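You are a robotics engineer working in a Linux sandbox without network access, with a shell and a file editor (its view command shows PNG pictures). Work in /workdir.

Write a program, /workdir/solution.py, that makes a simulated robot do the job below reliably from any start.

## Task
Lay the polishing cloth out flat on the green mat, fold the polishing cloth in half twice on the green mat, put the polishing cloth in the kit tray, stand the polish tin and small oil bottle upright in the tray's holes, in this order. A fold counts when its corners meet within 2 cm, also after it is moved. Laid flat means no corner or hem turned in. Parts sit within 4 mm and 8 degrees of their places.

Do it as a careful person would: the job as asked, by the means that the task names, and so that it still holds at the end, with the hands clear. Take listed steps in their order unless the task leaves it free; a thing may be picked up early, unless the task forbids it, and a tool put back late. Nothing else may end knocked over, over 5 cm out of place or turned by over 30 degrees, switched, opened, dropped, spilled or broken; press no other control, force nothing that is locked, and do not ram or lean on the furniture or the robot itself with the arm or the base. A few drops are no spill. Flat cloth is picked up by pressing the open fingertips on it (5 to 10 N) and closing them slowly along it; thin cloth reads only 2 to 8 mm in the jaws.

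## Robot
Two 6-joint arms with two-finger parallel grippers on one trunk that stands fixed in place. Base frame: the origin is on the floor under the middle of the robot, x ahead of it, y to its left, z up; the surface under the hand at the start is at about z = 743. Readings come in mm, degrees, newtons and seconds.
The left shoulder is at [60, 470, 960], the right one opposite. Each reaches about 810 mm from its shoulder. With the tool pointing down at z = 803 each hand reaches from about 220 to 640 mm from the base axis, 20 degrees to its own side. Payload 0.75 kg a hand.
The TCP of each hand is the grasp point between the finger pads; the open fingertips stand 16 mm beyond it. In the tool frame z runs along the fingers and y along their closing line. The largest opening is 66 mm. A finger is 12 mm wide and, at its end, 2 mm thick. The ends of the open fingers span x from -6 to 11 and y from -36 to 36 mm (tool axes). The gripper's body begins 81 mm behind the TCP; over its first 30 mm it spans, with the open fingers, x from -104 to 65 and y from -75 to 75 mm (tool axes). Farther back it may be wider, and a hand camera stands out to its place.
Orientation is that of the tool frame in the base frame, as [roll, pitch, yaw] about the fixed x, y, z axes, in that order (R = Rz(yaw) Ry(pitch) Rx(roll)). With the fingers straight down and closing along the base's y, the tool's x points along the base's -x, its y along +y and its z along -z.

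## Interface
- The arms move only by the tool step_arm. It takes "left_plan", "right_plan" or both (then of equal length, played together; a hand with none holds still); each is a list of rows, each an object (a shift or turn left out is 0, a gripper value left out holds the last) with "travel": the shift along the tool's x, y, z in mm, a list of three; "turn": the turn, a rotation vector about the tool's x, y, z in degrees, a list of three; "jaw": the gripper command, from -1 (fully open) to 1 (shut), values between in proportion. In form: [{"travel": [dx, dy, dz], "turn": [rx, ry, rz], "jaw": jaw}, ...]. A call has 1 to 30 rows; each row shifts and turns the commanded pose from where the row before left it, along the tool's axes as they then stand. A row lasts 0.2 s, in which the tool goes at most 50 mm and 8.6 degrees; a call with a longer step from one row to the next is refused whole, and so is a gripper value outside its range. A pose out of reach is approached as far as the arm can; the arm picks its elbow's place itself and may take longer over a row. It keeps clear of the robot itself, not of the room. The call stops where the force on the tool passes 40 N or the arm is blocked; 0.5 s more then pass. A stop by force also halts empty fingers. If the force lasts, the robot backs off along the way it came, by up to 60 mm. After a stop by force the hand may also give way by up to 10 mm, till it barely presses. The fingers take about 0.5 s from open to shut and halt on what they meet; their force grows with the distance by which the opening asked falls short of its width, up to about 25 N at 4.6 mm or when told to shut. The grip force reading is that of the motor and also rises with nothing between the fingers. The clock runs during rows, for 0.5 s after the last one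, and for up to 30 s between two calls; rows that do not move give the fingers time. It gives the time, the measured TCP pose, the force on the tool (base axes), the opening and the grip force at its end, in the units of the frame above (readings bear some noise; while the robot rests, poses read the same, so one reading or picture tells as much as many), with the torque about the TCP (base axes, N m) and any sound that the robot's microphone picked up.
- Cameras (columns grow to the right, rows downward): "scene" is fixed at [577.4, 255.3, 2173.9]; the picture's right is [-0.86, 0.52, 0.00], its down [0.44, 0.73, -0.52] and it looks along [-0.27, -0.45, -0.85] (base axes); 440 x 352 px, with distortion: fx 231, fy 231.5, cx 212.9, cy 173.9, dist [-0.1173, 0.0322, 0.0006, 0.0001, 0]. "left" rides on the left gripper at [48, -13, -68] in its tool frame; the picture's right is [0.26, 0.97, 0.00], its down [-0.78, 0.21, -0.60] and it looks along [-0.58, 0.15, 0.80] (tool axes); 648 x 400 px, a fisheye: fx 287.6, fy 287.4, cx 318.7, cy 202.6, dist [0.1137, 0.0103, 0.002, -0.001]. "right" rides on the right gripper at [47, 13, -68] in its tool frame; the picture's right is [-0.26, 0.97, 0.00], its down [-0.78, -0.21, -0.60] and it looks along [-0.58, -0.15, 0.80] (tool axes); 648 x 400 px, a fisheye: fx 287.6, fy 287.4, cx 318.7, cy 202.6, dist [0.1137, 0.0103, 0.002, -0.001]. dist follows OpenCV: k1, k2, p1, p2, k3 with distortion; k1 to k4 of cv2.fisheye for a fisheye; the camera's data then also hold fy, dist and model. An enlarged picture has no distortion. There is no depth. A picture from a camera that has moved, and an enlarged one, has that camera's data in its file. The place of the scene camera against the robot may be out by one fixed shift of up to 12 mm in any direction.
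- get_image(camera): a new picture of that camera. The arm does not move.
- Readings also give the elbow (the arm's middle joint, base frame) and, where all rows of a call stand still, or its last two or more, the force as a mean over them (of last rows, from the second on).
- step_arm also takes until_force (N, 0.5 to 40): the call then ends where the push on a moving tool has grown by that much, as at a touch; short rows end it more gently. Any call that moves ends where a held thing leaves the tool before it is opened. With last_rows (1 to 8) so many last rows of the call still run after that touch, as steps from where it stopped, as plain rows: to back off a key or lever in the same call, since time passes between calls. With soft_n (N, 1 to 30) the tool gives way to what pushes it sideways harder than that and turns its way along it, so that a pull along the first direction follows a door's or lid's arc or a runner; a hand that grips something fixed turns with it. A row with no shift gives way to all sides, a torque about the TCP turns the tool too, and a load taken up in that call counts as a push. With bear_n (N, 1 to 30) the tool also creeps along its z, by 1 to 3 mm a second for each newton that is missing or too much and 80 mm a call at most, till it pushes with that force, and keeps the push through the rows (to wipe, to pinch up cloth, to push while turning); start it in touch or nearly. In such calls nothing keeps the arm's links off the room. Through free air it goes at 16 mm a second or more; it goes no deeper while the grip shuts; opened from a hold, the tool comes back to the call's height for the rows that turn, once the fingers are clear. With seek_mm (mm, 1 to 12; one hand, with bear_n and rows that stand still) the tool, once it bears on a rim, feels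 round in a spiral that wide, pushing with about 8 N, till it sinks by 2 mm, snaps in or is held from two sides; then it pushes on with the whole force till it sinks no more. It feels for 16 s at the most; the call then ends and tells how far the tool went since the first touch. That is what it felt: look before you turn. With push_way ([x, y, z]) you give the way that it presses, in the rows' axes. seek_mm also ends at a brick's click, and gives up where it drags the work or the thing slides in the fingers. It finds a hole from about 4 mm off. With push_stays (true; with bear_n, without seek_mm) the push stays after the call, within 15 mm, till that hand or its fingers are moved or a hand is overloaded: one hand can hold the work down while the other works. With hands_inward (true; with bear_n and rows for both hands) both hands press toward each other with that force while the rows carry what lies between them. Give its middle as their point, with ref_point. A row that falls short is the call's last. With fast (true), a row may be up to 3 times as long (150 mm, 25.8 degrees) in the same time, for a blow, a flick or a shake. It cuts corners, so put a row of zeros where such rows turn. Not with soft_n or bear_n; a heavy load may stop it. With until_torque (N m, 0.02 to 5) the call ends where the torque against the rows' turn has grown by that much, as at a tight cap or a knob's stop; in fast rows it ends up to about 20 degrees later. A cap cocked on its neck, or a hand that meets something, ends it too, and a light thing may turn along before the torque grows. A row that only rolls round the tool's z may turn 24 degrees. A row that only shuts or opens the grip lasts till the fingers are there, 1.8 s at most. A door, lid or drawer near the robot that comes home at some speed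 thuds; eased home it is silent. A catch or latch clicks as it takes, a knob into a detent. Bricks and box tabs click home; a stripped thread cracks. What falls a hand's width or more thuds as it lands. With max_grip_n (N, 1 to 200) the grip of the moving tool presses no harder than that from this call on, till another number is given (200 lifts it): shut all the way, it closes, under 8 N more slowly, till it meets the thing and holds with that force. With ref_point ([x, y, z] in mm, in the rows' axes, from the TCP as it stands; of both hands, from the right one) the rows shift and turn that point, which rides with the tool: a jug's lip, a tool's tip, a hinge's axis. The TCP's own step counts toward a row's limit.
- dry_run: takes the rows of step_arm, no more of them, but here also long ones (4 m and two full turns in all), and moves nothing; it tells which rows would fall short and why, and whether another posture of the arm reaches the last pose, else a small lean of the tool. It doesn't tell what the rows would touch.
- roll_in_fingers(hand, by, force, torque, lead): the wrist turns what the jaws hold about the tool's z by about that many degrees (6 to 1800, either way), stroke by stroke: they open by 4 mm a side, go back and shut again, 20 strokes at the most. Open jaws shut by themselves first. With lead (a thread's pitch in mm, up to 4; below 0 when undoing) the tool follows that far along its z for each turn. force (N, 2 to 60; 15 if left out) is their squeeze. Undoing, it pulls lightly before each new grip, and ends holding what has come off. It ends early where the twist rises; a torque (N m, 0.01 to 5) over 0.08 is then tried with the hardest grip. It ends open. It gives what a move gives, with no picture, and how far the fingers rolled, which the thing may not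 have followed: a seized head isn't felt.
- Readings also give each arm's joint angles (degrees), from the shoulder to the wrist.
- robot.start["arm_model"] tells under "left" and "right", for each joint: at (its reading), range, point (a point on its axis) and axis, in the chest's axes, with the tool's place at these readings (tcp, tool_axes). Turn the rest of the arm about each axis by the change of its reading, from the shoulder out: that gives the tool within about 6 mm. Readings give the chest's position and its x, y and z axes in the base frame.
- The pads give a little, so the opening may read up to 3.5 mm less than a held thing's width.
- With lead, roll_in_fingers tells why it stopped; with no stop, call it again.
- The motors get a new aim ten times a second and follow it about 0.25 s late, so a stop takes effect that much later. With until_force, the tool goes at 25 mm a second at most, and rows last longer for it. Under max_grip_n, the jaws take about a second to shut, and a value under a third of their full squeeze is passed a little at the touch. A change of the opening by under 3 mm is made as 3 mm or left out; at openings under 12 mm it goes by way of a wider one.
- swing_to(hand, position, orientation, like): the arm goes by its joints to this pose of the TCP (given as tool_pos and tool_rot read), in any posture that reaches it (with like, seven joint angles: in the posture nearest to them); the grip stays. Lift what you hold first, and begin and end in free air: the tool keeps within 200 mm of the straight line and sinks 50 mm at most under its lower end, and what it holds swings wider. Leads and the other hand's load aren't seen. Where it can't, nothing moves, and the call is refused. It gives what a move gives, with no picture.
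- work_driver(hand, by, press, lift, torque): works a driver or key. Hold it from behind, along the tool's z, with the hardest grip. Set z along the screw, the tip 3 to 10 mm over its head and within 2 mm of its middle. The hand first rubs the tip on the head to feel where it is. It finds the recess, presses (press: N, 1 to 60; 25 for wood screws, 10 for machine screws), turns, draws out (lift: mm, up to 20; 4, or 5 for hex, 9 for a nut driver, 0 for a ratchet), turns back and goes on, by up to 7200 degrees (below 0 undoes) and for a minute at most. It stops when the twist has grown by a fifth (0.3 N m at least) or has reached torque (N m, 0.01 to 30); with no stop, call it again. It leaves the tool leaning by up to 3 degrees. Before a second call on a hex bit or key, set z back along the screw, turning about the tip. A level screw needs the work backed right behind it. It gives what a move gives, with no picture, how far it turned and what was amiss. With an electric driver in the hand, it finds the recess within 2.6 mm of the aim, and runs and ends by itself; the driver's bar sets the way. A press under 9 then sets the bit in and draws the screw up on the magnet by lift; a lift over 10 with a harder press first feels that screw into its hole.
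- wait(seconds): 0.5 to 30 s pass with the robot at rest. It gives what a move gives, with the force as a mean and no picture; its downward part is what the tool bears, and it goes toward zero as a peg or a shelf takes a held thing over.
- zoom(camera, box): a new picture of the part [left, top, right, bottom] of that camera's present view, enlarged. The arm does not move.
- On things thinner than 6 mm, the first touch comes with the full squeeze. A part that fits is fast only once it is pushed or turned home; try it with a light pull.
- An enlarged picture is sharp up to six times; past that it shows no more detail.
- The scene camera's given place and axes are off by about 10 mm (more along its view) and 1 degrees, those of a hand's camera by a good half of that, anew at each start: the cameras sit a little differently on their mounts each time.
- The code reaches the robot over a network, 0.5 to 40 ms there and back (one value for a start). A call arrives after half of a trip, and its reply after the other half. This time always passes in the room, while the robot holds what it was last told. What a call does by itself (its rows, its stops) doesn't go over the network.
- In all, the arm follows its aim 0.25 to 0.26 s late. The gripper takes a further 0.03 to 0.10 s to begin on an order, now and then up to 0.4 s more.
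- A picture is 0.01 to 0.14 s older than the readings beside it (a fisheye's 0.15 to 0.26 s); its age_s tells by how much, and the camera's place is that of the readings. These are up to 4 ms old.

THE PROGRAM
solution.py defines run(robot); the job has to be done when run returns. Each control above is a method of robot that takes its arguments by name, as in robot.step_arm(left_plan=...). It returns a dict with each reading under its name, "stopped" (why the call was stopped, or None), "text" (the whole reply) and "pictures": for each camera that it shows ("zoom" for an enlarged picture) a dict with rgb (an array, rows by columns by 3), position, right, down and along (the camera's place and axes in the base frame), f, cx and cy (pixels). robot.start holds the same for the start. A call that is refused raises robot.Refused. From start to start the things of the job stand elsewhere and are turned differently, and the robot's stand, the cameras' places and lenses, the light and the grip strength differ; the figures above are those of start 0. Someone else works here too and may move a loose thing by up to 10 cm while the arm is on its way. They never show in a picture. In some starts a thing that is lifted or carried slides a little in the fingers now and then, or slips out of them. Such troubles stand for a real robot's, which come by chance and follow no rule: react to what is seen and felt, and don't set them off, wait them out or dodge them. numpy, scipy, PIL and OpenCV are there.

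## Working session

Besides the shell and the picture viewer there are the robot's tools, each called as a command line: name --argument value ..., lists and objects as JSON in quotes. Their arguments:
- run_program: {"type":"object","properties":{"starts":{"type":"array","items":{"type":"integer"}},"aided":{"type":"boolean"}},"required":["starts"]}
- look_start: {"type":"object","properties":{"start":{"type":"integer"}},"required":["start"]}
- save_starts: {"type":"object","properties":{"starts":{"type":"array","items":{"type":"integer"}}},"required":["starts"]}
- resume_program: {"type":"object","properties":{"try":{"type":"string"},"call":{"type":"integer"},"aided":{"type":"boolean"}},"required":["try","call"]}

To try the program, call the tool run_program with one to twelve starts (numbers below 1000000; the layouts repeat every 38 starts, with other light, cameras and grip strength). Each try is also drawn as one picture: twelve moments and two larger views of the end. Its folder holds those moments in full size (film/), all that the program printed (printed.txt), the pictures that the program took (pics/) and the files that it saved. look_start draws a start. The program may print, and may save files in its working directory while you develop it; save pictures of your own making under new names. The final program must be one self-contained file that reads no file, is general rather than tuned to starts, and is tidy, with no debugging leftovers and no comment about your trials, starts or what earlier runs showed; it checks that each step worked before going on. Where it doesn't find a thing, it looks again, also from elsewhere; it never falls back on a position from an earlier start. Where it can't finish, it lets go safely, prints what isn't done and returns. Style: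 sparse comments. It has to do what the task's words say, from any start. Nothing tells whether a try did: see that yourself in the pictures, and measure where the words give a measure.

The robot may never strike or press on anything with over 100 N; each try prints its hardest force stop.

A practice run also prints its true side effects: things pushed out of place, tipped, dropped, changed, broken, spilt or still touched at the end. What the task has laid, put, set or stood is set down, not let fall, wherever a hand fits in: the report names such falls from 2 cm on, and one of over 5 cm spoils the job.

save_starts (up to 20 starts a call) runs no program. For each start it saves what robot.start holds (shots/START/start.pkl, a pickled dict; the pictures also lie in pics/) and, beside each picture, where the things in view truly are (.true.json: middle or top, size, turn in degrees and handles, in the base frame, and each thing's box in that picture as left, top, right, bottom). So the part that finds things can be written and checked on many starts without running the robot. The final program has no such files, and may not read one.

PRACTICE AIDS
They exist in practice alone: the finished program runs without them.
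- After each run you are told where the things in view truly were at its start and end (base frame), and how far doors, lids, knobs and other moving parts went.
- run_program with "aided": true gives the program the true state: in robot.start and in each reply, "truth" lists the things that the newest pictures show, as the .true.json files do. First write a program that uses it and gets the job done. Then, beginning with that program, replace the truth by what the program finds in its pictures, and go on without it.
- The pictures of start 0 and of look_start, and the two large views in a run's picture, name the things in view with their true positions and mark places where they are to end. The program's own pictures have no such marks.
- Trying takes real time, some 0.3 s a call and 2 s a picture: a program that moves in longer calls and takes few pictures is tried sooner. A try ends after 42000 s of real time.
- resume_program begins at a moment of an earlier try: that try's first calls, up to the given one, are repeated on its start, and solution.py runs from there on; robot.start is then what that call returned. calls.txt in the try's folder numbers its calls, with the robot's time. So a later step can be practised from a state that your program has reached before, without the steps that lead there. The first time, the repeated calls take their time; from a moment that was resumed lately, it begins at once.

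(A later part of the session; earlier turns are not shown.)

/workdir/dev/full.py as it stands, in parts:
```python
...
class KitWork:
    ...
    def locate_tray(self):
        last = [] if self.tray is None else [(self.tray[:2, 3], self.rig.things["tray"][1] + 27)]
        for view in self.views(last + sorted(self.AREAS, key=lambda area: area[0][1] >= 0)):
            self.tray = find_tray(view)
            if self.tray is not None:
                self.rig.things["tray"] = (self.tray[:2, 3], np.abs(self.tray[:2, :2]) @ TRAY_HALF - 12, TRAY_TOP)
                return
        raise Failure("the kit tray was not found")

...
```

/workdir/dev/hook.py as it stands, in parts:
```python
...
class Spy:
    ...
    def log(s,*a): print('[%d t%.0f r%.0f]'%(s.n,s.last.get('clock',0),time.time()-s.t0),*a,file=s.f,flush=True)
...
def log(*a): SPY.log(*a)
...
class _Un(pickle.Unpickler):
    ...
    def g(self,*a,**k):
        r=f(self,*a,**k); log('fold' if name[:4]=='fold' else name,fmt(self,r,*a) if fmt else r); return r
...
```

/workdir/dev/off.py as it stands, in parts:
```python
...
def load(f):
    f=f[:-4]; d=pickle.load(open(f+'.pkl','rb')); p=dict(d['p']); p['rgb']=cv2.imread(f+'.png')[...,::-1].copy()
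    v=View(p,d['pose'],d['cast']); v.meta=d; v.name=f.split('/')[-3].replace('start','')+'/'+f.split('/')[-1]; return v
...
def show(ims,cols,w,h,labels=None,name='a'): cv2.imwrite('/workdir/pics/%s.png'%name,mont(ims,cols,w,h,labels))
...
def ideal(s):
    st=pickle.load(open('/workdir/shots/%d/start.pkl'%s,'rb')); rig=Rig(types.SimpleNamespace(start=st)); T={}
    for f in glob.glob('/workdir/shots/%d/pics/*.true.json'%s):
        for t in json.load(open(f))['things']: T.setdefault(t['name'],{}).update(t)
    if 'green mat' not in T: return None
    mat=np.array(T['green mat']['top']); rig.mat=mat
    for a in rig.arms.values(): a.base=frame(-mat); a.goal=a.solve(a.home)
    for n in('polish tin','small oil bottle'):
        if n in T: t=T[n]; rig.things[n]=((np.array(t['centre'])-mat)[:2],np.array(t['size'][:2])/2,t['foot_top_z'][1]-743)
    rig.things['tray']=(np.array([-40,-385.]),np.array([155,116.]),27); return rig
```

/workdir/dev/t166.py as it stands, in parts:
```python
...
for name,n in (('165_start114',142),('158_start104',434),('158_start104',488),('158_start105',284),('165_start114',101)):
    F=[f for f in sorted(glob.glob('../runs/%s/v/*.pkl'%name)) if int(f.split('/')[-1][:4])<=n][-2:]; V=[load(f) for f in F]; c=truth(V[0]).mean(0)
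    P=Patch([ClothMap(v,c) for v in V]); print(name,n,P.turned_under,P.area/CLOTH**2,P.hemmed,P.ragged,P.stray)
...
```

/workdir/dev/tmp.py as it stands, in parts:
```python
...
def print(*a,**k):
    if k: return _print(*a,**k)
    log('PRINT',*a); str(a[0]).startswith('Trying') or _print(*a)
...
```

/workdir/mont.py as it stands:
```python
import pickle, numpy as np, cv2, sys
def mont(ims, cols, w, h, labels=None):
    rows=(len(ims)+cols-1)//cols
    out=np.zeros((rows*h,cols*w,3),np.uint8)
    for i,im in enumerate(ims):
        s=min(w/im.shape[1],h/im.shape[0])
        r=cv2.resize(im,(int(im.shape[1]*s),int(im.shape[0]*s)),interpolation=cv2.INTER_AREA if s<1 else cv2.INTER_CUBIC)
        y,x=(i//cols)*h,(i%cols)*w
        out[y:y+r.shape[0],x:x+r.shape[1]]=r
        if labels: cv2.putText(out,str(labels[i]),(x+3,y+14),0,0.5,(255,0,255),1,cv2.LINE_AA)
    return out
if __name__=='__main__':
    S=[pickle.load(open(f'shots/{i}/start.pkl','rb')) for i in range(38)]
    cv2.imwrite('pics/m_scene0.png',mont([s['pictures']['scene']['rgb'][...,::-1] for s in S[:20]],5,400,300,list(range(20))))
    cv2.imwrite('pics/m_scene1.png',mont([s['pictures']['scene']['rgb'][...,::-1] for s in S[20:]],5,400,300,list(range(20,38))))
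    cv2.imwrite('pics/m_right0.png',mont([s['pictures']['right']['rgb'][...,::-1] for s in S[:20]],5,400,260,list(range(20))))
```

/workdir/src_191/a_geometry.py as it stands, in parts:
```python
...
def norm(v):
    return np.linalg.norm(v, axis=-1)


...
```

```bash
cd /workdir; cat > dev/kit.sh <<'E'
#!/bin/bash
# kit.sh run_start from: compact kit log
awk -v n=$2 '{split(substr($1,2),a," "); if (a[1]+0>=n) print}' /workdir/runs/$1/log.txt | grep -v "look\|\] jaws\|\] settle\| -\?1[78][0-9]\.[0-9] q" | sed 's/ t[0-9]* r[0-9]*\]/]/; s/array//g; s/np.float64//g; s/polish //; s/small oil //; s/[()\x27]//g; s/  */ /g; s/\. *,/,/g; s/\[ /[/g' | cut -c1-120 | awk '/find .* None/{if(++c>2) next} !/find .* None/{c=0} {print}'
E
chmod +x dev/kit.sh; for s in 164 165 166; do echo "== $s"; n=$(grep "seated True" runs/192_start$s/log.txt | head -1 | sed 's/\[\([0-9]*\) .*/\1/'); dev/kit.sh 192_start$s $((n+14)) | head -34; done; cat src/d_rig.py | sed -n 36,165p
```

```text
== 164
[321] set_down left, True, 29.5, [-92.3, -30.4, 25.1], [0.4, -0.3, 2. ]
[328] tray [-40.2 -384. ] -0.1 q0.64
[332] find bottle, None, 0.07, [-100, -26, -22.5], 92
[332] grasp right, None, 64.0, [-93.1, -30.3, 88.6], [0.7, 1.9, 2.7]
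[344] tray [-40.1 -385. ] 0.0 q0.58
[344] tray [-40.8 -383.9] 0.0 q0.09
[344] find bottle, None, 0.09, [-100, -26, -22.5], 92
[344] seated False
[349] find bottle, None, 0.12, [-100, -26, -22.5], 92
[353] find bottle, None, 0.09, [-100, -26, -22.5], 92
[385] PRINT Stopped: the bottle was not found standing on the bench. Not done: stand the small oil bottle in its hole.
[386] END
== 165
[296] set_down left, True, 30.1, [-33.1, 68.5, 28.6], [-4.7, 5.8, 2.9]
[311] tray [-40.5 -387.5] -0.7 q0.52
[315] find bottle, [-34.7, 67.1, 0. ], 0.56, [-34, 67, -0.5], 0
[319] grasp right, [-1.6, 0.5, 27.5], 30.7, [-35, 65.6, 27.6], [0.7, 1.6, 3.3]
[321] carry right, True, 28.2, [64.4, -469, 63.7], [-9.8, 2.2, 0.6]
[323] find bottle, [71.8, -470.6, 23.6], 0.42, [71, -470, 24.5], 4
[323] tray [-37.5 -391.4] -0.7 q0.05
[323] insert right, False, 28.2, [64.5, -469, 63.7], [-9.9, 2.8, 1.7]
[325] carry right, True, 28.2, [-34.3, 66.8, 39.3], [-6.2, -11.7, 1. ]
[327] set_down right, True, 27.8, [-30.9, 72.3, 38.9], [-4.4, -6.5, 13.5]
[343] tray [8.4 -537.2] -5.1 q0.49
[343] tray [5.7 -533.9] -5.1 q0.00
[343] find bottle, None, 0.0, [-28, 78, -0.5], 0
[343] seated False
[347] tray [8.6 -536.7] -5.0 q0.60
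[351] find bottle, [-28.7, 78.2, 0. ], 0.59, [-28, 78, -0.5], 0
[354] grasp right, [-4.7, 1.3, 24.5], 30.4, [-29.9, 73.8, 24.6], [-2.6, -3.6, 1.4]
[356] carry right, True, 30.4, [112, -627.1, 63.1], [-8.2, 5.6, 1.1]
[358] find bottle, [114.4, -627.6, 38. ], 0.29, [115, -629, 37.5], 1
[358] tray [7.9 -537.6] -5.0 q0.22
[366] find bottle, [109.5, -628, 37.1], 0.31, [111, -629, 35.5], 0
[366] tray [7.9 -537.4] -5.0 q0.23
[370] STOP step_arm stopped in row 3 right hand: it sank and bears again, or i
[372] seek [106, -628.6, 40.3], clock: 575.4\nleft_tool_pos: [347.1, 377.4, 1004.7]\nleft_tool_rot: [-178.1, -0.6, 162.3
[373] insert right, True, 30.4, [107.1, -628.8, 40.1], [-11.2, 4.8, 10.4]
[381] tray [11.8 -542.2] -4.2 q0.50
[381] tray [11.8 -542.2] -4.2 q0.24
[381] find bottle, [106.7, -629.3, 13. ], 0.21, [110, -630, 15.5], 12
[381] seated False
[385] tray [12.5 -542.4] -4.2 q0.51
[389] find bottle, None, 0.18, [110, -630, 15.5], 12
[389] grasp right, None, 65.9, [112.6, -628.9, 103.1], [2, -0.5, 2.8]
[397] tray [11.9 -542.5] -4.2 q0.53
[397] tray [11.9 -542.5] -4.2 q0.24
== 166
[378] set_down left, True, 30.4, [-28.8, 20.1, 30.9], [1.1, -1.1, 1.4]
[389] tray [-40. -384.7] -0.2 q0.55
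[393] find bottle, [-29.1, 17.6, 0. ], 0.45, [-29, 18, -0.5], 0
[398] grasp right, [-1, 0.1, 26.9], 30.7, [-29.4, 16.8, 26.9], [1.5, 2.6, 2.9]
[399] carry right, True, 30.7, [70.8, -468.3, 66.3], [-6.4, 2, 0.6]
[401] find bottle, [72.1, -468, 38. ], 0.45, [72, -469, 40.5], 1
[401] tray [-39.8 -384.1] -0.2 q0.22
[405] insert right, True, 30.7, [73.4, -467.4, 42. ], [2.2, 1.5, 1.4]
[417] tray [-42.9 -384.2] -0.7 q0.53
[417] tray [-42.1 -383.5] -0.7 q0.25
[417] find bottle, None, 0.16, [76, -468, 16.5], 15
[417] seated False
[421] tray [-43. -384.1] -0.7 q0.54
[425] find bottle, None, 0.16, [76, -468, 16.5], 15
[425] grasp right, None, 65.7, [68.7, -468, 101.3], [0.5, 0.8, 2.3]
[433] tray [-41.1 -384.9] -0.6 q0.46
[433] tray [-42.2 -383.4] -0.6 q0.23
[433] find bottle, None, 0.14, [76, -468, 16.5], 15
[433] seated False
[437] find bottle, None, 0.18, [76, -468, 16.5], 15
[442] find bottle, None, 0.18, [76, -468, 16.5], 15
[473] PRINT Stopped: the bottle was not found standing on the bench. Not done: stand the small oil bottle in its hole.
[474] END
            self.things[name] = thing

    def send(self, joints, gaps=None, **options):
        """Plays rows of joint commands; tells why the robot stopped short of their end, if it did."""
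        paths = {hand: np.vstack([self.arms[hand].command, rows]) for hand, rows in joints.items()}
        parts = np.ceil(leg_lengths({hand: self.arms[hand].tool(path) for hand, path in paths.items()}, 48, 8.2))
        marks = np.concatenate([[0], *(row + np.arange(1, count + 1) / count for row, count in enumerate(parts))])
        plans = {}
        for hand, path in paths.items():
            tools = self.arms[hand].tool(np.transpose([np.interp(marks, np.arange(len(path)), q) for q in path.T]))
            plans[hand] = [{"travel": step[:3, 3].round(6).tolist(), "turn": vec_rot(step[:3, :3]).round(6).tolist()}
                           for step in np.linalg.inv(tools[:-1]) @ tools[1:]]
            if gaps and hand in gaps:
                openings = np.atleast_1d(gaps[hand])
                for row, gap in zip(plans[hand], np.interp(marks[1:] - 1, np.arange(len(openings)), openings)):
                    row["jaw"] = float(1 - 2 * gap / FULL_GAP)
            self.arms[hand].command = path[-1]
        for first in range(0, len(marks) - 1, 30):
            reply = self.read(self.robot.step_arm(
                **{hand + "_plan": plan[first:first + 30] for hand, plan in plans.items()}, **options))
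            if reply["stopped"] or "out of reach" in reply["text"]:
                self.anchor(joints)
                return reply["stopped"] or "out of reach"
        return ""

    def read(self, reply, at_rest=False):
        self.at_rest = at_rest
        for arm in self.arms.values():
            arm.read(reply)
        return reply

    def pause(self, seconds):
        self.read(self.robot.wait(seconds=seconds), at_rest=True)

    def anchor(self, hands):
        """Holds the hands where they are, by a command that does not build on the ones before."""
        self.anchored.update(hands)
        for hand in hands:
            arm = self.arms[hand]
            arm.goal, arm.lead = arm.joints.copy(), np.zeros(6)
            arm.command = arm.aim(arm.goal, 0)
            tool = arm.tool(arm.command)
            angles = Rotation.from_matrix(tool[:3, :3]).as_euler("xyz", degrees=True)
            with contextlib.suppress(self.robot.Refused):
                self.read(self.robot.swing_to(hand=hand, position=tool[:3, 3].tolist(),
                                              orientation=angles.tolist(), like=arm.posture))

    def follow(self, joints, gaps=None, press=0.0):
        """Follows joint paths; gaps and press may change from row to row."""
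        return self.send({hand: [self.arms[hand].aim(*row) for row in zip(path, np.broadcast_to(press, len(path)))]
                          for hand, path in joints.items()}, gaps)

    def jaws(self, hands, gaps, press=0.0):
        """Takes the jaws through these gaps, with the hands standing still."""
        return self.follow({hand: [self.arms[hand].goal] * len(gaps) for hand in hands}, dict.fromkeys(hands, gaps), press)

    def bear(self, hands, press):
        """Presses down where the hands stand."""
        self.follow({hand: [self.arms[hand].goal] * 2 for hand in hands}, press=[press / 2, press])

    def room(self, hand, joints):
        """Clearance of an arm from the bench, the robot's own plate and the things about."""
        arm = self.arms[hand]
        balls = arm.balls(joints)
        plate = apply(arm.base, self.PLATE_EDGE)
        gaps = [balls[..., 2:, 2] - arm.RADII[2:], norm(np.maximum((balls - plate)[..., ::2], 0)) - arm.RADII]
        trunk = (arm.base[:2, 3], self.TRUNK_CORNER[:2], self.TRUNK_CORNER[2] + arm.base[2, 3])
        for centre, half, top in (trunk, *self.things.values()):
            outside = np.concatenate([np.abs(balls[..., :2] - centre) - half, balls[..., 2:] - top], -1)
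            gaps.append(norm(np.maximum(outside, 0)) - arm.RADII)
        return np.concatenate(gaps, -1).min(-1)

    def apart(self, joints):
        """Clearance between the arms; one that is not named stands still."""
        left, right = (arm.balls(joints.get(hand, arm.goal)) for hand, arm in self.arms.items())
        radii = Arm.RADII + Arm.BERTHS
        return (norm(left[..., :, None, :] - right[..., None, :, :]) - radii - radii[:, None]).min((-1, -2))

    def feasible(self, poses, slack=0.0):
        """Which of the hands' poses are within reach and clear of everything."""
        joints = {hand: self.arms[hand].solve(T) for hand, T in poses.items()}
        ok = self.apart(joints) > 10 - 5 * slack
        for hand, T in poses.items():
            ok = ok & (self.arms[hand].margin(T) > -slack) & (self.room(hand, joints[hand]) > 6 - 3 * slack)
        return ok

    def clear_above(self, hand, poses):
        """Which poses the hand can go straight down to, with the other one at rest."""
        away = {OTHER[hand]: self.arms[OTHER[hand]].home}
        return np.all([self.feasible({hand: shifted(poses, z * UP), **away}) for z in (-2, 65)], 0)

    def move(self, ways, speed=150.0, gaps=None, rest=0, ease=False, close=False):
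        """Moves the hands together along straight lines through their lists of poses.

        A close move is a short one that is meant to come near things."""
        ways = {hand: [self.arms[hand].target, *np.reshape(way, (-1, 4, 4))] for hand, way in ways.items()}
        times = np.r_[0, np.cumsum(leg_lengths(ways, 0.2 * speed, 6))]
        count = int(np.ceil(times[-1])) + 3 * ease
        pace = np.minimum(np.minimum(np.arange(count), np.arange(count)[::-1]) + 1, 4 if ease else 1)
        ticks = np.r_[np.cumsum(pace) / pace.sum(), np.ones(rest)] * times[-1]
        poses = {hand: along(way, np.interp(ticks, times, np.arange(len(times)))) for hand, way in ways.items()}
        if not close and not self.feasible({hand: T[min(2, count - 1):] for hand, T in poses.items()}, slack=3).all():
            raise Failure("a move was out of reach or in the way of something")
        stop = self.follow({hand: self.arms[hand].solve(T) for hand, T in poses.items()}, gaps)
        if not stop:
            self.recover(hand for hand in ways if self.arms[hand].target[2, 3] > 14)
        return stop

    def recover(self, hands):
        """An anchor on the mat may leave the command some way off; in free air that shows and is made good."""
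        for hand in self.anchored.intersection(hands):
            arm = self.arms[hand]
            self.anchored.remove(hand)
            if (arm.pose - arm.target)[2, 3] > 5:
                arm.command = arm.command + arm.joints - arm.goal

    def settle(self, hand, pose, tolerance):
        """Comes down to a pose aslant, so that the joints' friction repeats, till the hand is there."""
        arm = self.arms[hand]
        for _ in range(4):
            self.move({hand: [shifted(pose, at(6 * heading(arm.outward(pose[:3, 3]) + 90), 14)), pose]}, 45, close=True)
            self.trim([hand])
            if norm((arm.pose - pose)[:2, 3]) < tolerance:
                return

    def seek(self, hand):
        """Lets the robot feel for a hole with what the hand holds."""
        self.send({hand: [self.arms[hand].command] * 3}, bear_n=6, seek_mm=5)
        self.anchor([hand])
```

```bash
cd /workdir/dev; cat > t195.py <<'E'
from off import *
r,lo,hi=sys.argv[1].split(':'); prev=None
for f in sorted(glob.glob('../runs/%s/v/*.pkl'%r.replace('_','_start'))):
    n=int(f.split('/')[-1][:4])
    if not int(lo)<=n<=int(hi): continue
    d=pickle.load(open(f,'rb')); o=[]
    for t in d['truth'] or []:
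        if t['name'] in('kit tray','small oil bottle','polish tin') and 'centre' in t: o.append('%s %s t%s'%(t['name'].split()[-1],(np.array(t['centre'])-d['mat']).astype(int).tolist(),t.get('tilt')))
    print(n,d['hand'][0],d['stack'][-1],d['arms'][d['hand']][0][:3,3].astype(int).tolist(),*o)
E
python3 t195.py 192_166:399:420; python3 t195.py 192_165:320:382;python3 t195.py 192_162:333:350; sed -n '400,412p' ../runs/192_start166/calls.txt | cut -c1-200; cat off.py | cut -c1-200
```

```text
401 r insert [70, -468, 66] tin [72, -314, 27] t0 bottle [72, -469, 78] t1 tray [-40, -385, 12] t0
409 r stow [70, -467, 119] tin [70, -315, 27] t0 bottle [76, -468, 54] t15 tray [-42, -385, 12] t0
412 r inspect [-132, -347, 380] tin [70, -315, 27] t0 bottle [76, -468, 54] t15 tray [-42, -385, 12] t0
413 r inspect [-132, -347, 380] tin [70, -315, 27] t0 bottle [76, -468, 54] t15 tray [-42, -385, 12] t0
416 r inspect [-109, -362, 419] tin [70, -315, 27] t0 bottle [76, -468, 54] t15 tray [-42, -385, 12] t0
417 r inspect [-109, -362, 419] tin [70, -315, 27] t0 bottle [76, -468, 54] t15 tray [-42, -385, 12] t0
420 r inspect [-118, -377, 303] tin [70, -315, 27] t0 bottle [76, -468, 54] t15 tray [-42, -385, 12] t0
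323 r insert [64, -469, 63] tin [124, -474, 27] t0 bottle [71, -470, 62] t4 tray [7, -537, 12] t0
331 r stow [-34, 67, 104] tin [124, -474, 27] t0 bottle [-28, 78, 37] t0
334 r inspect [-140, -389, 399] tin [124, -474, 27] t0 bottle [-28, 78, 37] t0
335 r inspect [-140, -389, 399] tin [124, -474, 27] t0 bottle [-28, 78, 37] t0
338 r inspect [-139, -381, 387] tin [124, -474, 27] t0 bottle [-28, 78, 37] t0
339 r inspect [-139, -381, 387] tin [124, -474, 27] t0 bottle [-28, 78, 37] t0
342 r inspect [-132, -461, 284] tin [124, -474, 27] t0 bottle [-28, 78, 37] t0 tray [7, -537, 12] t0
343 r inspect [-132, -461, 284] tin [124, -474, 27] t0 bottle [-28, 78, 37] t0 tray [7, -537, 12] t0
346 r inspect [-78, -524, 362] tin [124, -474, 27] t0 bottle [-28, 78, 37] t0 tray [7, -537, 12] t0
347 r inspect [-78, -524, 362] tin [124, -474, 27] t0 bottle [-28, 78, 37] t0 tray [7, -537, 12] t0
351 r grasp [-29, 74, 91] tin [124, -474, 27] t0 bottle [-28, 78, 37] t0
358 r insert [112, -627, 63] tin [124, -474, 27] t0 bottle [115, -629, 75] t1 tray [7, -537, 12] t0
366 r insert [107, -627, 61] tin [124, -474, 27] t0 bottle [111, -629, 73] t0 tray [7, -537, 12] t0
377 r stow [107, -628, 114] tin [127, -478, 27] t0 bottle [110, -630, 53] t12 tray [11, -542, 12] t0
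380 r inspect [-78, -523, 362] tin [127, -478, 27] t0 bottle [110, -630, 53] t12 tray [11, -542, 12] t0
381 r inspect [-78, -523, 362] tin [127, -478, 27] t0 bottle [110, -630, 53] t12 tray [11, -542, 12] t0
335 r insert [69, -464, 66] tin [113, -338, 27] t0 bottle [74, -466, 62] t19 tray [6, -415, 12] t0
342 r stow [-29, 21, 112] tin [109, -284, 27] t0 bottle [-29, 11, 15] t92 tray [-2, -356, 12] t0
345 r inspect [-124, -383, 310] tin [109, -284, 27] t0 bottle [-29, 11, 15] t92 tray [-2, -356, 12] t0
346 r inspect [-124, -383, 310] tin [109, -284, 27] t0 bottle [-29, 11, 15] t92 tray [-2, -356, 12] t0
349 r inspect [-84, -361, 312] tin [109, -284, 27] t0 bottle [-29, 11, 15] t92 tray [-2, -356, 12] t0
350 r inspect [-84, -361, 312] tin [109, -284, 27] t0 bottle [-29, 11, 15] t92 tray [-2, -356, 12] t0
400 628.6 s wait
401 628.6 s get_image
402 629.9 s step_arm
403 631.2 s step_arm
404 632.4 s step_arm
405 633.5 s step_arm
406 634.9 s step_arm
407 637.2 s step_arm
408 638.2 s wait
409 638.3 s get_image
410 641.3 s step_arm
411 642.3 s wait
412 642.3 s get_image
import sys,glob,pickle,os,time
sys.path.insert(0,'/workdir'); sys.path.insert(0,'/workdir/dev')
from full import *
from mont import mont
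np.set_printoptions(precision=2,suppress=True,linewidth=190)
def load(f):
    f=f[:-4]; d=pickle.load(open(f+'.pkl','rb')); p=dict(d['p']); p['rgb']=cv2.imread(f+'.png')[...,::-1].copy()
    v=View(p,d['pose'],d['cast']); v.meta=d; v.name=f.split('/')[-3].replace('start','')+'/'+f.split('/')[-1]; return v
def meta(f): return pickle.load(open(f[:-4]+'.pkl','rb'))
def files(pat,kind=None,fn=None):
    return [f for f in sorted(glob.glob('/workdir/runs/'+pat+'/v/*.pkl')) if (kind is None or meta(f)['kind']==kind) and (fn is None or fn in meta(f)['stack'])]
def truth(v,name='polishing cloth',key='own_corners'):
    for t in v.meta['truth'] or []:
        if t['name']==name and key in t:
            x=np.array(t[key]); return x-v.meta['mat'] if x.ndim and x.shape[-1]==3 else x
def line(im,v,a,b,col,n=60):
    for u in v.project(np.linspace(a,b,n)): cv2.circle(im,(int(u[0]),int(u[1])),1,col,-1)
def show(ims,cols,w,h,labels=None,name='a'): cv2.imwrite('/workdir/pics/%s.png'%name,mont(ims,cols,w,h,labels))
def sends(run):
    f=open('/workdir/runs/%s/send.pkl'%run,'rb'); o=[]
    while 1:
        try: o.append(pickle.load(f))
        except EOFError: return o
import types,full
_m=types.ModuleType('devmod'); sys.modules['devmod']=_m; _m.__dict__.update(full.__dict__)
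def rig_of(run,k=-1):
    f=sorted(glob.glob('/workdir/runs/%s/ck_*.pkl'%run),key=lambda f:int(f.split('_')[-1][:-4]))[k]
    r=Rig.__new__(Rig); r.__dict__.update(pickle.load(open(f,'rb'))[0])
    for a in r.arms.values():
        if not hasattr(a,'low'): a.low=np.maximum(a.limits[:,0]+4,[-120,-30,32,-100,14,-168]); a.high=np.minimum(a.limits[:,1]-2,[120,70,165,100,124,168])
    return r
def yt(T): return int(bearing(-T[:2,0])),int(np.degrees(np.arccos(-T[2,2])))
import json
def ideal(s):
    st=pickle.load(open('/workdir/shots/%d/start.pkl'%s,'rb')); rig=Rig(types.SimpleNamespace(start=st)); T={}
    for f in glob.glob('/workdir/shots/%d/pics/*.true.json'%s):
        for t in json.load(open(f))['things']: T.setdefault(t['name'],{}).update(t)
    if 'green mat' not in T: return None
    mat=np.array(T['green mat']['top']); rig.mat=mat
    for a in rig.arms.values(): a.base=frame(-mat); a.goal=a.solve(a.home)
    for n in('polish tin','small oil bottle'):
        if n in T: t=T[n]; rig.things[n]=((np.array(t['centre'])-mat)[:2],np.array(t['size'][:2])/2,t['foot_top_z'][1]-743)
    rig.things['tray']=(np.array([-40,-385.]),np.array([155,116.]),27); return rig
```

```bash
cd /workdir/dev; cat > t196.py <<'E'
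import sys,glob,re,numpy as np
from numpy import array
np.set_printoptions(precision=0,suppress=True)
for f in sorted(f for r in sys.argv[1:] for f in glob.glob('../runs/%s*/log.txt'%r)):
    o=[]; ih=None
    for l in open(f):
        m=re.match(r'\[(\d+) t(\d+) r(\d+)\] (\w+) ?(.*)',l)
        if not m: continue
        k,t=m[4],m[5]
        try:
            if k=='grasp': g=eval(t); ih=g[1]; o.append('|'+g[0][0]+('T' if g[2]>45 else 'B')+('' if ih is not None else '?')); c=None
            if k=='carry':
                c=eval(t)
                if abs(c[2]-g[2])>.3: o.append('gap%.1f'%(c[2]-g[2]))
            if k=='find' and ih is not None and c:
                e=eval(t); d=e[3][0]-c[3]; o.append('dz%.0f r%.0f t%s'%(-d[2]-np.linalg.norm(ih),np.linalg.norm(d[:2]),e[3][1])); ih=None
            if k=='set_down':
                s=eval(t); ih=None
                if abs(s[2]-g[2])>.3: o.append('sgap%.1f'%(s[2]-g[2]))
            if k=='STOP' and o: o.append('LOST' if 'left the tool' in t else 'stop')
            if k=='seek': o.append('seek')
            if k=='seated': o.append('ok' if t=='True' else 'NO')
        except Exception as e: pass
    if o: print(f.split('/')[2].replace('_start',':'),*o)
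E
python3 t196.py 0 1 | cut -c1-220; cat ../src/c_view.py | sed -n 1,75p; grep -n "def hand_pose" -A8 ../src/a_geometry.py;  grep -n "def climb" -A16 ../src/*.py | cut -d- -f3-
```

```text
025:17 |lT NO |rT dz0 r1 t1 ok |lB NO |rB dz-3 r2 t1 NO |rB dz-0 r2 t1 ok
025:18 |lT NO |rT dz2 r1 t1 ok |lB NO |rB gap-0.3 dz2 r1 t2 ok
025:3 |lT NO |rT dz-1 r5 t3 ok |lB NO |rB dz-1 r4 t1 ok
025:33 |lT? NO |lT NO |rT dz4 r4 t1 ok |lB NO |rB dz3 r1 t2 stop seek stop seek NO |rB dz4 r4 t2 NO |rB dz-6 r0 t1 stop seek NO |rB dz4 r4 t2 ok
086:13 |lT NO |rT dz-1 r5 t1 ok |lB NO |rB gap-0.6 dz1 r1 t0 ok
086:17 |lT NO |rT dz0 r1 t0 ok |lB NO |rB dz-1 r1 t0 ok
086:26 |lT NO |rT? NO |rT dz-1 r1 t0 ok |lB NO |rB dz-0 r2 t1 ok
086:32 |lT gap-0.4 sgap-0.4 NO |rT dz-2 r2 t0 ok |lB NO |rB dz-2 r3 t1 ok
086:37 |lT NO |rT LOST gap-9.1 dz12 r50 t0 NO |rT gap-1.6 dz8 r11 t1 seek ok |lB NO |rB dz-3 r2 t1 ok
086:9 |lT LOST gap-8.6 sgap-8.6 NO |lT NO |rT dz-1 r1 t0 ok |lB gap-0.5 sgap-0.5 NO |rB gap-0.3 dz1 r4 t0 ok
172:120 |lT LOST gap-8.9 sgap-8.9 NO |lT NO |rT gap-1.2 dz9 r9 t1 seek stop seek NO
172:121 |lT NO |rT dz1 r2 t0 ok |lB NO |rB dz2 r1 t4 stop seek NO |rB dz2 r2 t1 NO |rB dz1 r2 t1 ok
172:123 |lT? NO |lT NO |rT dz0 r2 t0 ok |lB NO |rB dz1 r4 t0 ok
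172:124 |lT NO |rT dz1 r1 t0 ok |lB NO |rB dz1 r1 t6 NO |rB gap-0.8 dz11 r6 t1 gap-0.8 sgap-0.8 NO |rB gap-2.3 dz15 r11 t2 gap-3.9 sgap-3.9 NO |rB dz1 r3 t1 stop seek NO
172:126 |lT NO |rT dz-2 r4 t1 ok |lB NO |rB dz-1 r5 t1 ok
175:137 |lT |rT dz-1 r3 t0 ok |lB |rB dz1 r1 t0 ok
175:138 |lT |rT dz-0 r1 t0 ok |lB |rB dz0 r3 t1 ok
191:151 |lT LOST gap-8.4 sgap-8.4 |lT |rT dz-2 r1 t0 ok |lB gap-0.7 sgap-0.7 |rB dz-2 r4 t0 ok
191:158 |lT |rT dz-1 r3 t0 ok |lB |rB gap-1.4 dz10 r6 t0 ok
192:160 |lT |rT dz-2 r1 t0 LOST gap-9.0 sgap-9.0 NO
192:161 |lT |rT dz-0 r5 t0 ok |lB |rB dz0 r5 t0 ok
192:162 |lT |rT dz1 r3 t0 ok |lB |rB gap-1.8 dz14 r5 t19 gap-3.0 sgap-3.0 NO |rT? NO
192:164 |lT LOST gap-9.1 sgap-9.1 |lT |rT dz-1 r4 t0 ok |lB sgap-0.9 |rT? NO
192:165 |lT |rT gap-1.3 dz10 r8 t2 stop seek ok |lB |rB gap-2.5 dz12 r7 t4 gap-2.5 sgap-2.9 NO |rB dz1 r4 t1 stop seek NO |rT? NO
192:166 |lT |rT dz-1 r2 t1 ok |lB |rB dz-1 r1 t1 NO |rT? NO
192:167 |lT |rT LOST gap-9.0 dz12 r49 t0 NO |rT dz-1 r1 t0 ok |lB |rB dz-0 r3 t1 ok
# ---------------------------------------------------------------- pictures

MAT_CHROMA = np.array([0.52, 0.29])


def camera_frame(picture):
    u, _, v = np.linalg.svd(np.array([picture[k] for k in ("right", "down", "along")], float).T)
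    return frame(picture["position"], u @ v)


def disc(radius):
    size = 2 * int(round(radius)) + 1
    return cv2.getStructuringElement(cv2.MORPH_ELLIPSE, (size, size))


def shrink(mask, radius):
    return cv2.erode(mask.astype(np.uint8), disc(radius)) > 0


def grow(mask, radius):
    return cv2.dilate(mask.astype(np.uint8), disc(radius)) > 0


def blur(image, sigma):
    return cv2.GaussianBlur(image.astype(np.float32), (0, 0), sigma)


class Lens:
    def __init__(self, picture):
        self.size = np.array(picture["rgb"].shape[1::-1])
        self.focal = np.array([picture["f"], picture.get("fy", picture["f"])])
        self.centre = np.array([picture["cx"], picture["cy"]]) - 0.5
        self.angles = np.linspace(0, 1.45, 3000)
        k = picture.get("dist", np.zeros(5))
        if picture.get("model") == "fisheye":
            self.radii = self.angles * np.polyval([*k[3::-1], 1], self.angles ** 2)
        else:
            r = np.tan(self.angles)
            self.radii = np.maximum.accumulate(r * np.polyval([k[4], k[1], k[0], 1], r * r))

    def pixels(self, points):
        angle = np.arctan2(norm(points[..., :2]), points[..., 2])
        radius = np.interp(angle, self.angles, self.radii)
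        return unit(points[..., :2]) * radius[..., None] * self.focal + self.centre

    def rays(self, pixels):
        flat = (np.asarray(pixels, float) - self.centre) / self.focal
        angle = np.interp(norm(flat), self.radii, self.angles)[..., None]
        return np.concatenate([unit(flat) * np.sin(angle), np.cos(angle)], -1)


class View:
    """A picture with its camera's pose and its colours as logs of green over red and blue."""

    def __init__(self, picture, pose, cast=None):
        self.rgb = np.asarray(picture["rgb"])
        self.lens = Lens(picture)
        self.pose = pose
        logs = np.log(blur(self.rgb, 0.9) + 3)
        self.light = logs[..., 1]
        chroma = self.light[..., None] - logs[..., ::2]
        sample = chroma[::3, ::3][self.light[::3, ::3] > 3.6] - MAT_CHROMA
        if cast is None:
            green = sample[(np.abs(sample.sum(1)) < 0.24) & (np.abs(sample[:, 0] - sample[:, 1]) < 0.8)]
            cast = np.median(green, 0) if len(green) > 300 else np.zeros(2)
        self.cast = cast
        for radius in (0.12, 0.08):
            near = sample[norm(sample - self.cast) < radius]
            if len(near) > 1000:
                self.cast = np.median(near, 0)
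        chroma = chroma - self.cast.astype(np.float32)
        self.over_red, self.over_blue = chroma[..., 0], chroma[..., 1]
        self.mat = (norm(chroma - MAT_CHROMA) < 0.17) & (self.light > 3.3)

    def project(self, points):
141:def hand_pose(p, yaw, tilt=0.0):
142-    """Fingertips at p, level with each other, pointing down and by tilt toward yaw."""
143-    return frame(p, rot_z(yaw) @ rot_y(180.0 - np.asarray(tilt, float)))
144-
145-
146-def climb(score, start, scales, steps):
147-    """Searches ever finer grids for the values that score best; returns them and their score."""
148-    grid = np.array(list(itertools.product(*[np.arange(-2, 3) * s if s else [0] for s in scales])))
149-    for step in steps:
../src/a_geometry.py:146:def climb(score, start, scales, steps):
    """Searches ever finer grids for the values that score best; returns them and their score."""
    grid = np.array(list(itertools.product(*[np.arange(-2, 3) * s if s else [0] for s in scales])))
    for step in steps:
        scores = score(start + step * grid, step)
        start = start + step * grid[np.argmax(scores - 1e-4 * norm(grid))]
    return start, scores.max()
```

```bash
cd /workdir/dev; cat > t197.py <<'E'
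from off import *
L=[('166',401),('166',409),('166',420),('165',323),('165',377),('162',335),('162',342),('162',354),('162',366),('164',332),('164',349),('160',278)]
vs=[load(glob.glob('../runs/192_start%s/v/%04d_*.pkl'%a)[0]) for a in L]
show([v.rgb[...,::-1] for v in vs],3,520,322,[v.name for v in vs])
E
python3 t197.py; sed -n 230,348p ../src/d_rig.py
```

```text
    def swing(self, poses, gaps=None, spare=1):
        """Moves the hands through free air by their joints, by a detour if need be."""
        ends = {hand: self.arms[hand].solve(pose) for hand, pose in poses.items()}
        homes = {hand: self.arms[hand].solve(self.arms[hand].home) for hand in poses}
        singly = [{hand: end} for hand, end in ends.items()]
        plans = [[ends], singly, singly[::-1]]
        for share in (0.15, 0.3, 0.6, 1.0):
            plans.append([{hand: share * homes[hand] + (1 - share) * (self.arms[hand].goal + end) / 2
                           for hand, end in ends.items()}, ends])
        for order in itertools.permutations(poses):
            backs = [{hand: np.r_[self.arms[hand].goal[0], homes[hand][1:5], self.arms[hand].goal[5]]} for hand in order]
            fronts = {hand: np.r_[end[0], homes[hand][1:5], end[5]] for hand, end in ends.items()}
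            plans.append([*backs, fronts, *singly])
        for detours in np.random.default_rng(0).normal([0, -15, 10, 0, 0, 0], [12, 10, 20, 10, 10, 30], (80, 2, 6)):
            plans.append([{hand: np.clip(end + detour, self.arms[hand].low, self.arms[hand].high)
                           for (hand, end), detour in zip(ends.items(), detours)}, ends])
        for stages in plans:
            joints = self.route(stages)
            if joints:
                if not self.follow(joints, gaps):
                    return self.trim(joints, 0.5)
                if spare:
                    return self.swing(poses, gaps, spare - 1)
                raise Failure("an arm was stopped on its way")
        raise Failure("no clear way for the arms")

    def withdraw(self, hands=HANDS):
        """Raises the hands and takes them to their places of rest."""
        low = {hand: self.arms[hand] for hand in hands if self.arms[hand].target[2, 3] < 60}
        if low:
            self.move(self.steer({hand: shifted(arm.target, UP * (70 - arm.target[2, 3])) for hand, arm in low.items()}), close=True)
        away = {hand: self.arms[hand].home for hand in hands if not np.allclose(self.arms[hand].target, self.arms[hand].home, atol=1)}
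        if away:
            self.swing(away)

    def trim(self, hands, share=1.0):
        """After a move in free air, makes up for what the hands fell short by."""
        for hand in hands:
            arm = self.arms[hand]
            bias = arm.bias + share * (arm.goal - arm.joints)
            arm.bias = np.clip(bias - arm.STRETCH * (bias[2] - np.clip(bias[2], -1.2, 1.2)), -1.5, 1.5)

    def look(self, hand, learn=True):
        """A picture from a hand; where the mat is in it, the calibration learns from it."""
        arm = self.arms[hand]
        if not self.at_rest:
            self.pause(0.5)
        picture = self.robot.get_image(camera=hand)["pictures"][hand]
        view = View(picture, arm.pose @ arm.eye, self.casts.get(hand))
        known = len(self.calibration.shots[hand])
        found = learn and fit_grid(view, *((15, 5) if known < 4 else (4, 1)))
        if not found:
            return view
        pose, covariance = found
        self.casts[hand] = view.cast
        shifts = fit_cells(view, pose, 300 if known < 1 else 60)
        strays = norm(shifts + pose[:2, 3] - view.pose[:2, 3])
        if len(shifts) == 1 and known < 4 or len(shifts) and known >= 3 and strays.min() < 7:
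            view.pose = shifted(pose, at(shifts[np.argmin(strays)], 0))
            self.calibration.add(hand, view.pose, covariance)
            self.calibration.fit()
        return view

    def zoom(self, hand, view, points):
        """An enlarged picture of the part of a view, just taken, that holds these points."""
        pixels = view.project(points)
        low, high = np.maximum(pixels.min(0), 0), np.minimum(pixels.max(0), view.lens.size)
        if (high - low).min() < 10:
            return view
        picture = self.robot.zoom(camera=hand, box=[int(x) for x in (*low, *high)])["pictures"]["zoom"]
        return View(picture, view.pose, view.cast)

    def viewpoint(self, hand, point, distance, yaw, slant, row=85):
        """Hand pose that shows the point in this picture row, looking along yaw at this slant."""
        arm, lens = self.arms[hand], self.lenses[hand]
        ray = arm.eye[:3, :3] @ lens.rays([lens.centre[0], row])
        right = unit(arm.eye[:3, 0] - ray * (ray @ arm.eye[:3, 0]))
        sight = hand_pose(point, yaw, slant)[..., :3, :3]
        R = sight @ np.array([np.cross(right, ray), right, ray])
        return frame(point - distance * sight[..., 2] - R @ arm.eye[:3, 3], R)

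    def hidden(self, hand, poses, points, joints):
        """For each pose, the share of the points that its camera misses, with the other arm at joints."""
        arm, other, lens = self.arms[hand], self.arms[OTHER[hand]], self.lenses[hand]
        points = np.vstack([points, 0.4 * (points + np.roll(points, 1, 0)) + 0.2 * points.mean(0)])
        eyes = (poses @ arm.eye)[:, None, :3, 3]
        sights = unit(points - eyes)
        rays = sights @ poses[:, :3, :3]
        outside = (np.abs(lens.pixels(rays @ arm.eye[:3, :3]) - lens.size / 2) > lens.size / 2 - 6).any(-1)
        jaws = arm.eye[:3, 3] + rays * ((np.sign(rays[..., 1:2]) * 32 - arm.eye[1, 3]) / rays[..., 1:2])
        fingers = (jaws[..., 2] < 3) & (np.abs(jaws[..., 0]) < 12 - 0.25 * jaws[..., 2])
        plate = apply(arm.base, self.PLATE_EDGE) - eyes
        ledge = sights[..., 0] * plate[..., 2] / sights[..., 2] < plate[..., 0]
        limbs = (norm(np.cross(other.balls(joints) - eyes[:, :, None], sights[:, :, None])) < other.RADII).any(-1)
        return (outside | fingers | ledge | limbs).mean(1)

    def lookout(self, hand, points, slant=0.0, turn=0.0, partner=None):
        """A near pose from which the hand sees the points at about this slant and turn, with the other hand at partner."""
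        arm, other = self.arms[hand], self.arms[OTHER[hand]]
        centre = (points.min(0) + points.max(0)) / 2
        turns, slants, distances = (a.ravel() for a in np.mgrid[-45:46:15, 16:65:6, 220:561:40])
        poses = np.vstack([self.viewpoint(hand, centre, distances[:, None], arm.outward(centre) + turns, slants, row)
                           for row in (90, 115, 140)])
        cost = np.tile(np.abs(slants - slant) + 0.3 * np.abs(turns - turn) + distances / 10, 3)
        partner = other.target if partner is None else partner
        joints = {hand: arm.solve(poses), other.hand: other.solve(partner)}
        ok = (arm.margin(poses) > 1) & (self.room(hand, joints[hand]) > 25) & (self.apart(joints) > 35)
        if not ok.any():
            return None
        return poses[ok][np.argmin(cost[ok] + 250 * self.hidden(hand, poses[ok], points, joints[other.hand]))]

    def inspect(self, hand, points, slant=0.0, turn=0.0):
        """Takes a hand to where it sees the points; returns an enlarged view of them, or None."""
        pose = self.lookout(hand, points, slant, turn)
        if pose is None:
            return None
        self.swing({hand: pose}, {hand: FULL_GAP})
        return self.zoom(hand, self.look(hand), np.vstack([ring_of(p, 20, z) for p in points for z in (0, 60)]))
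```

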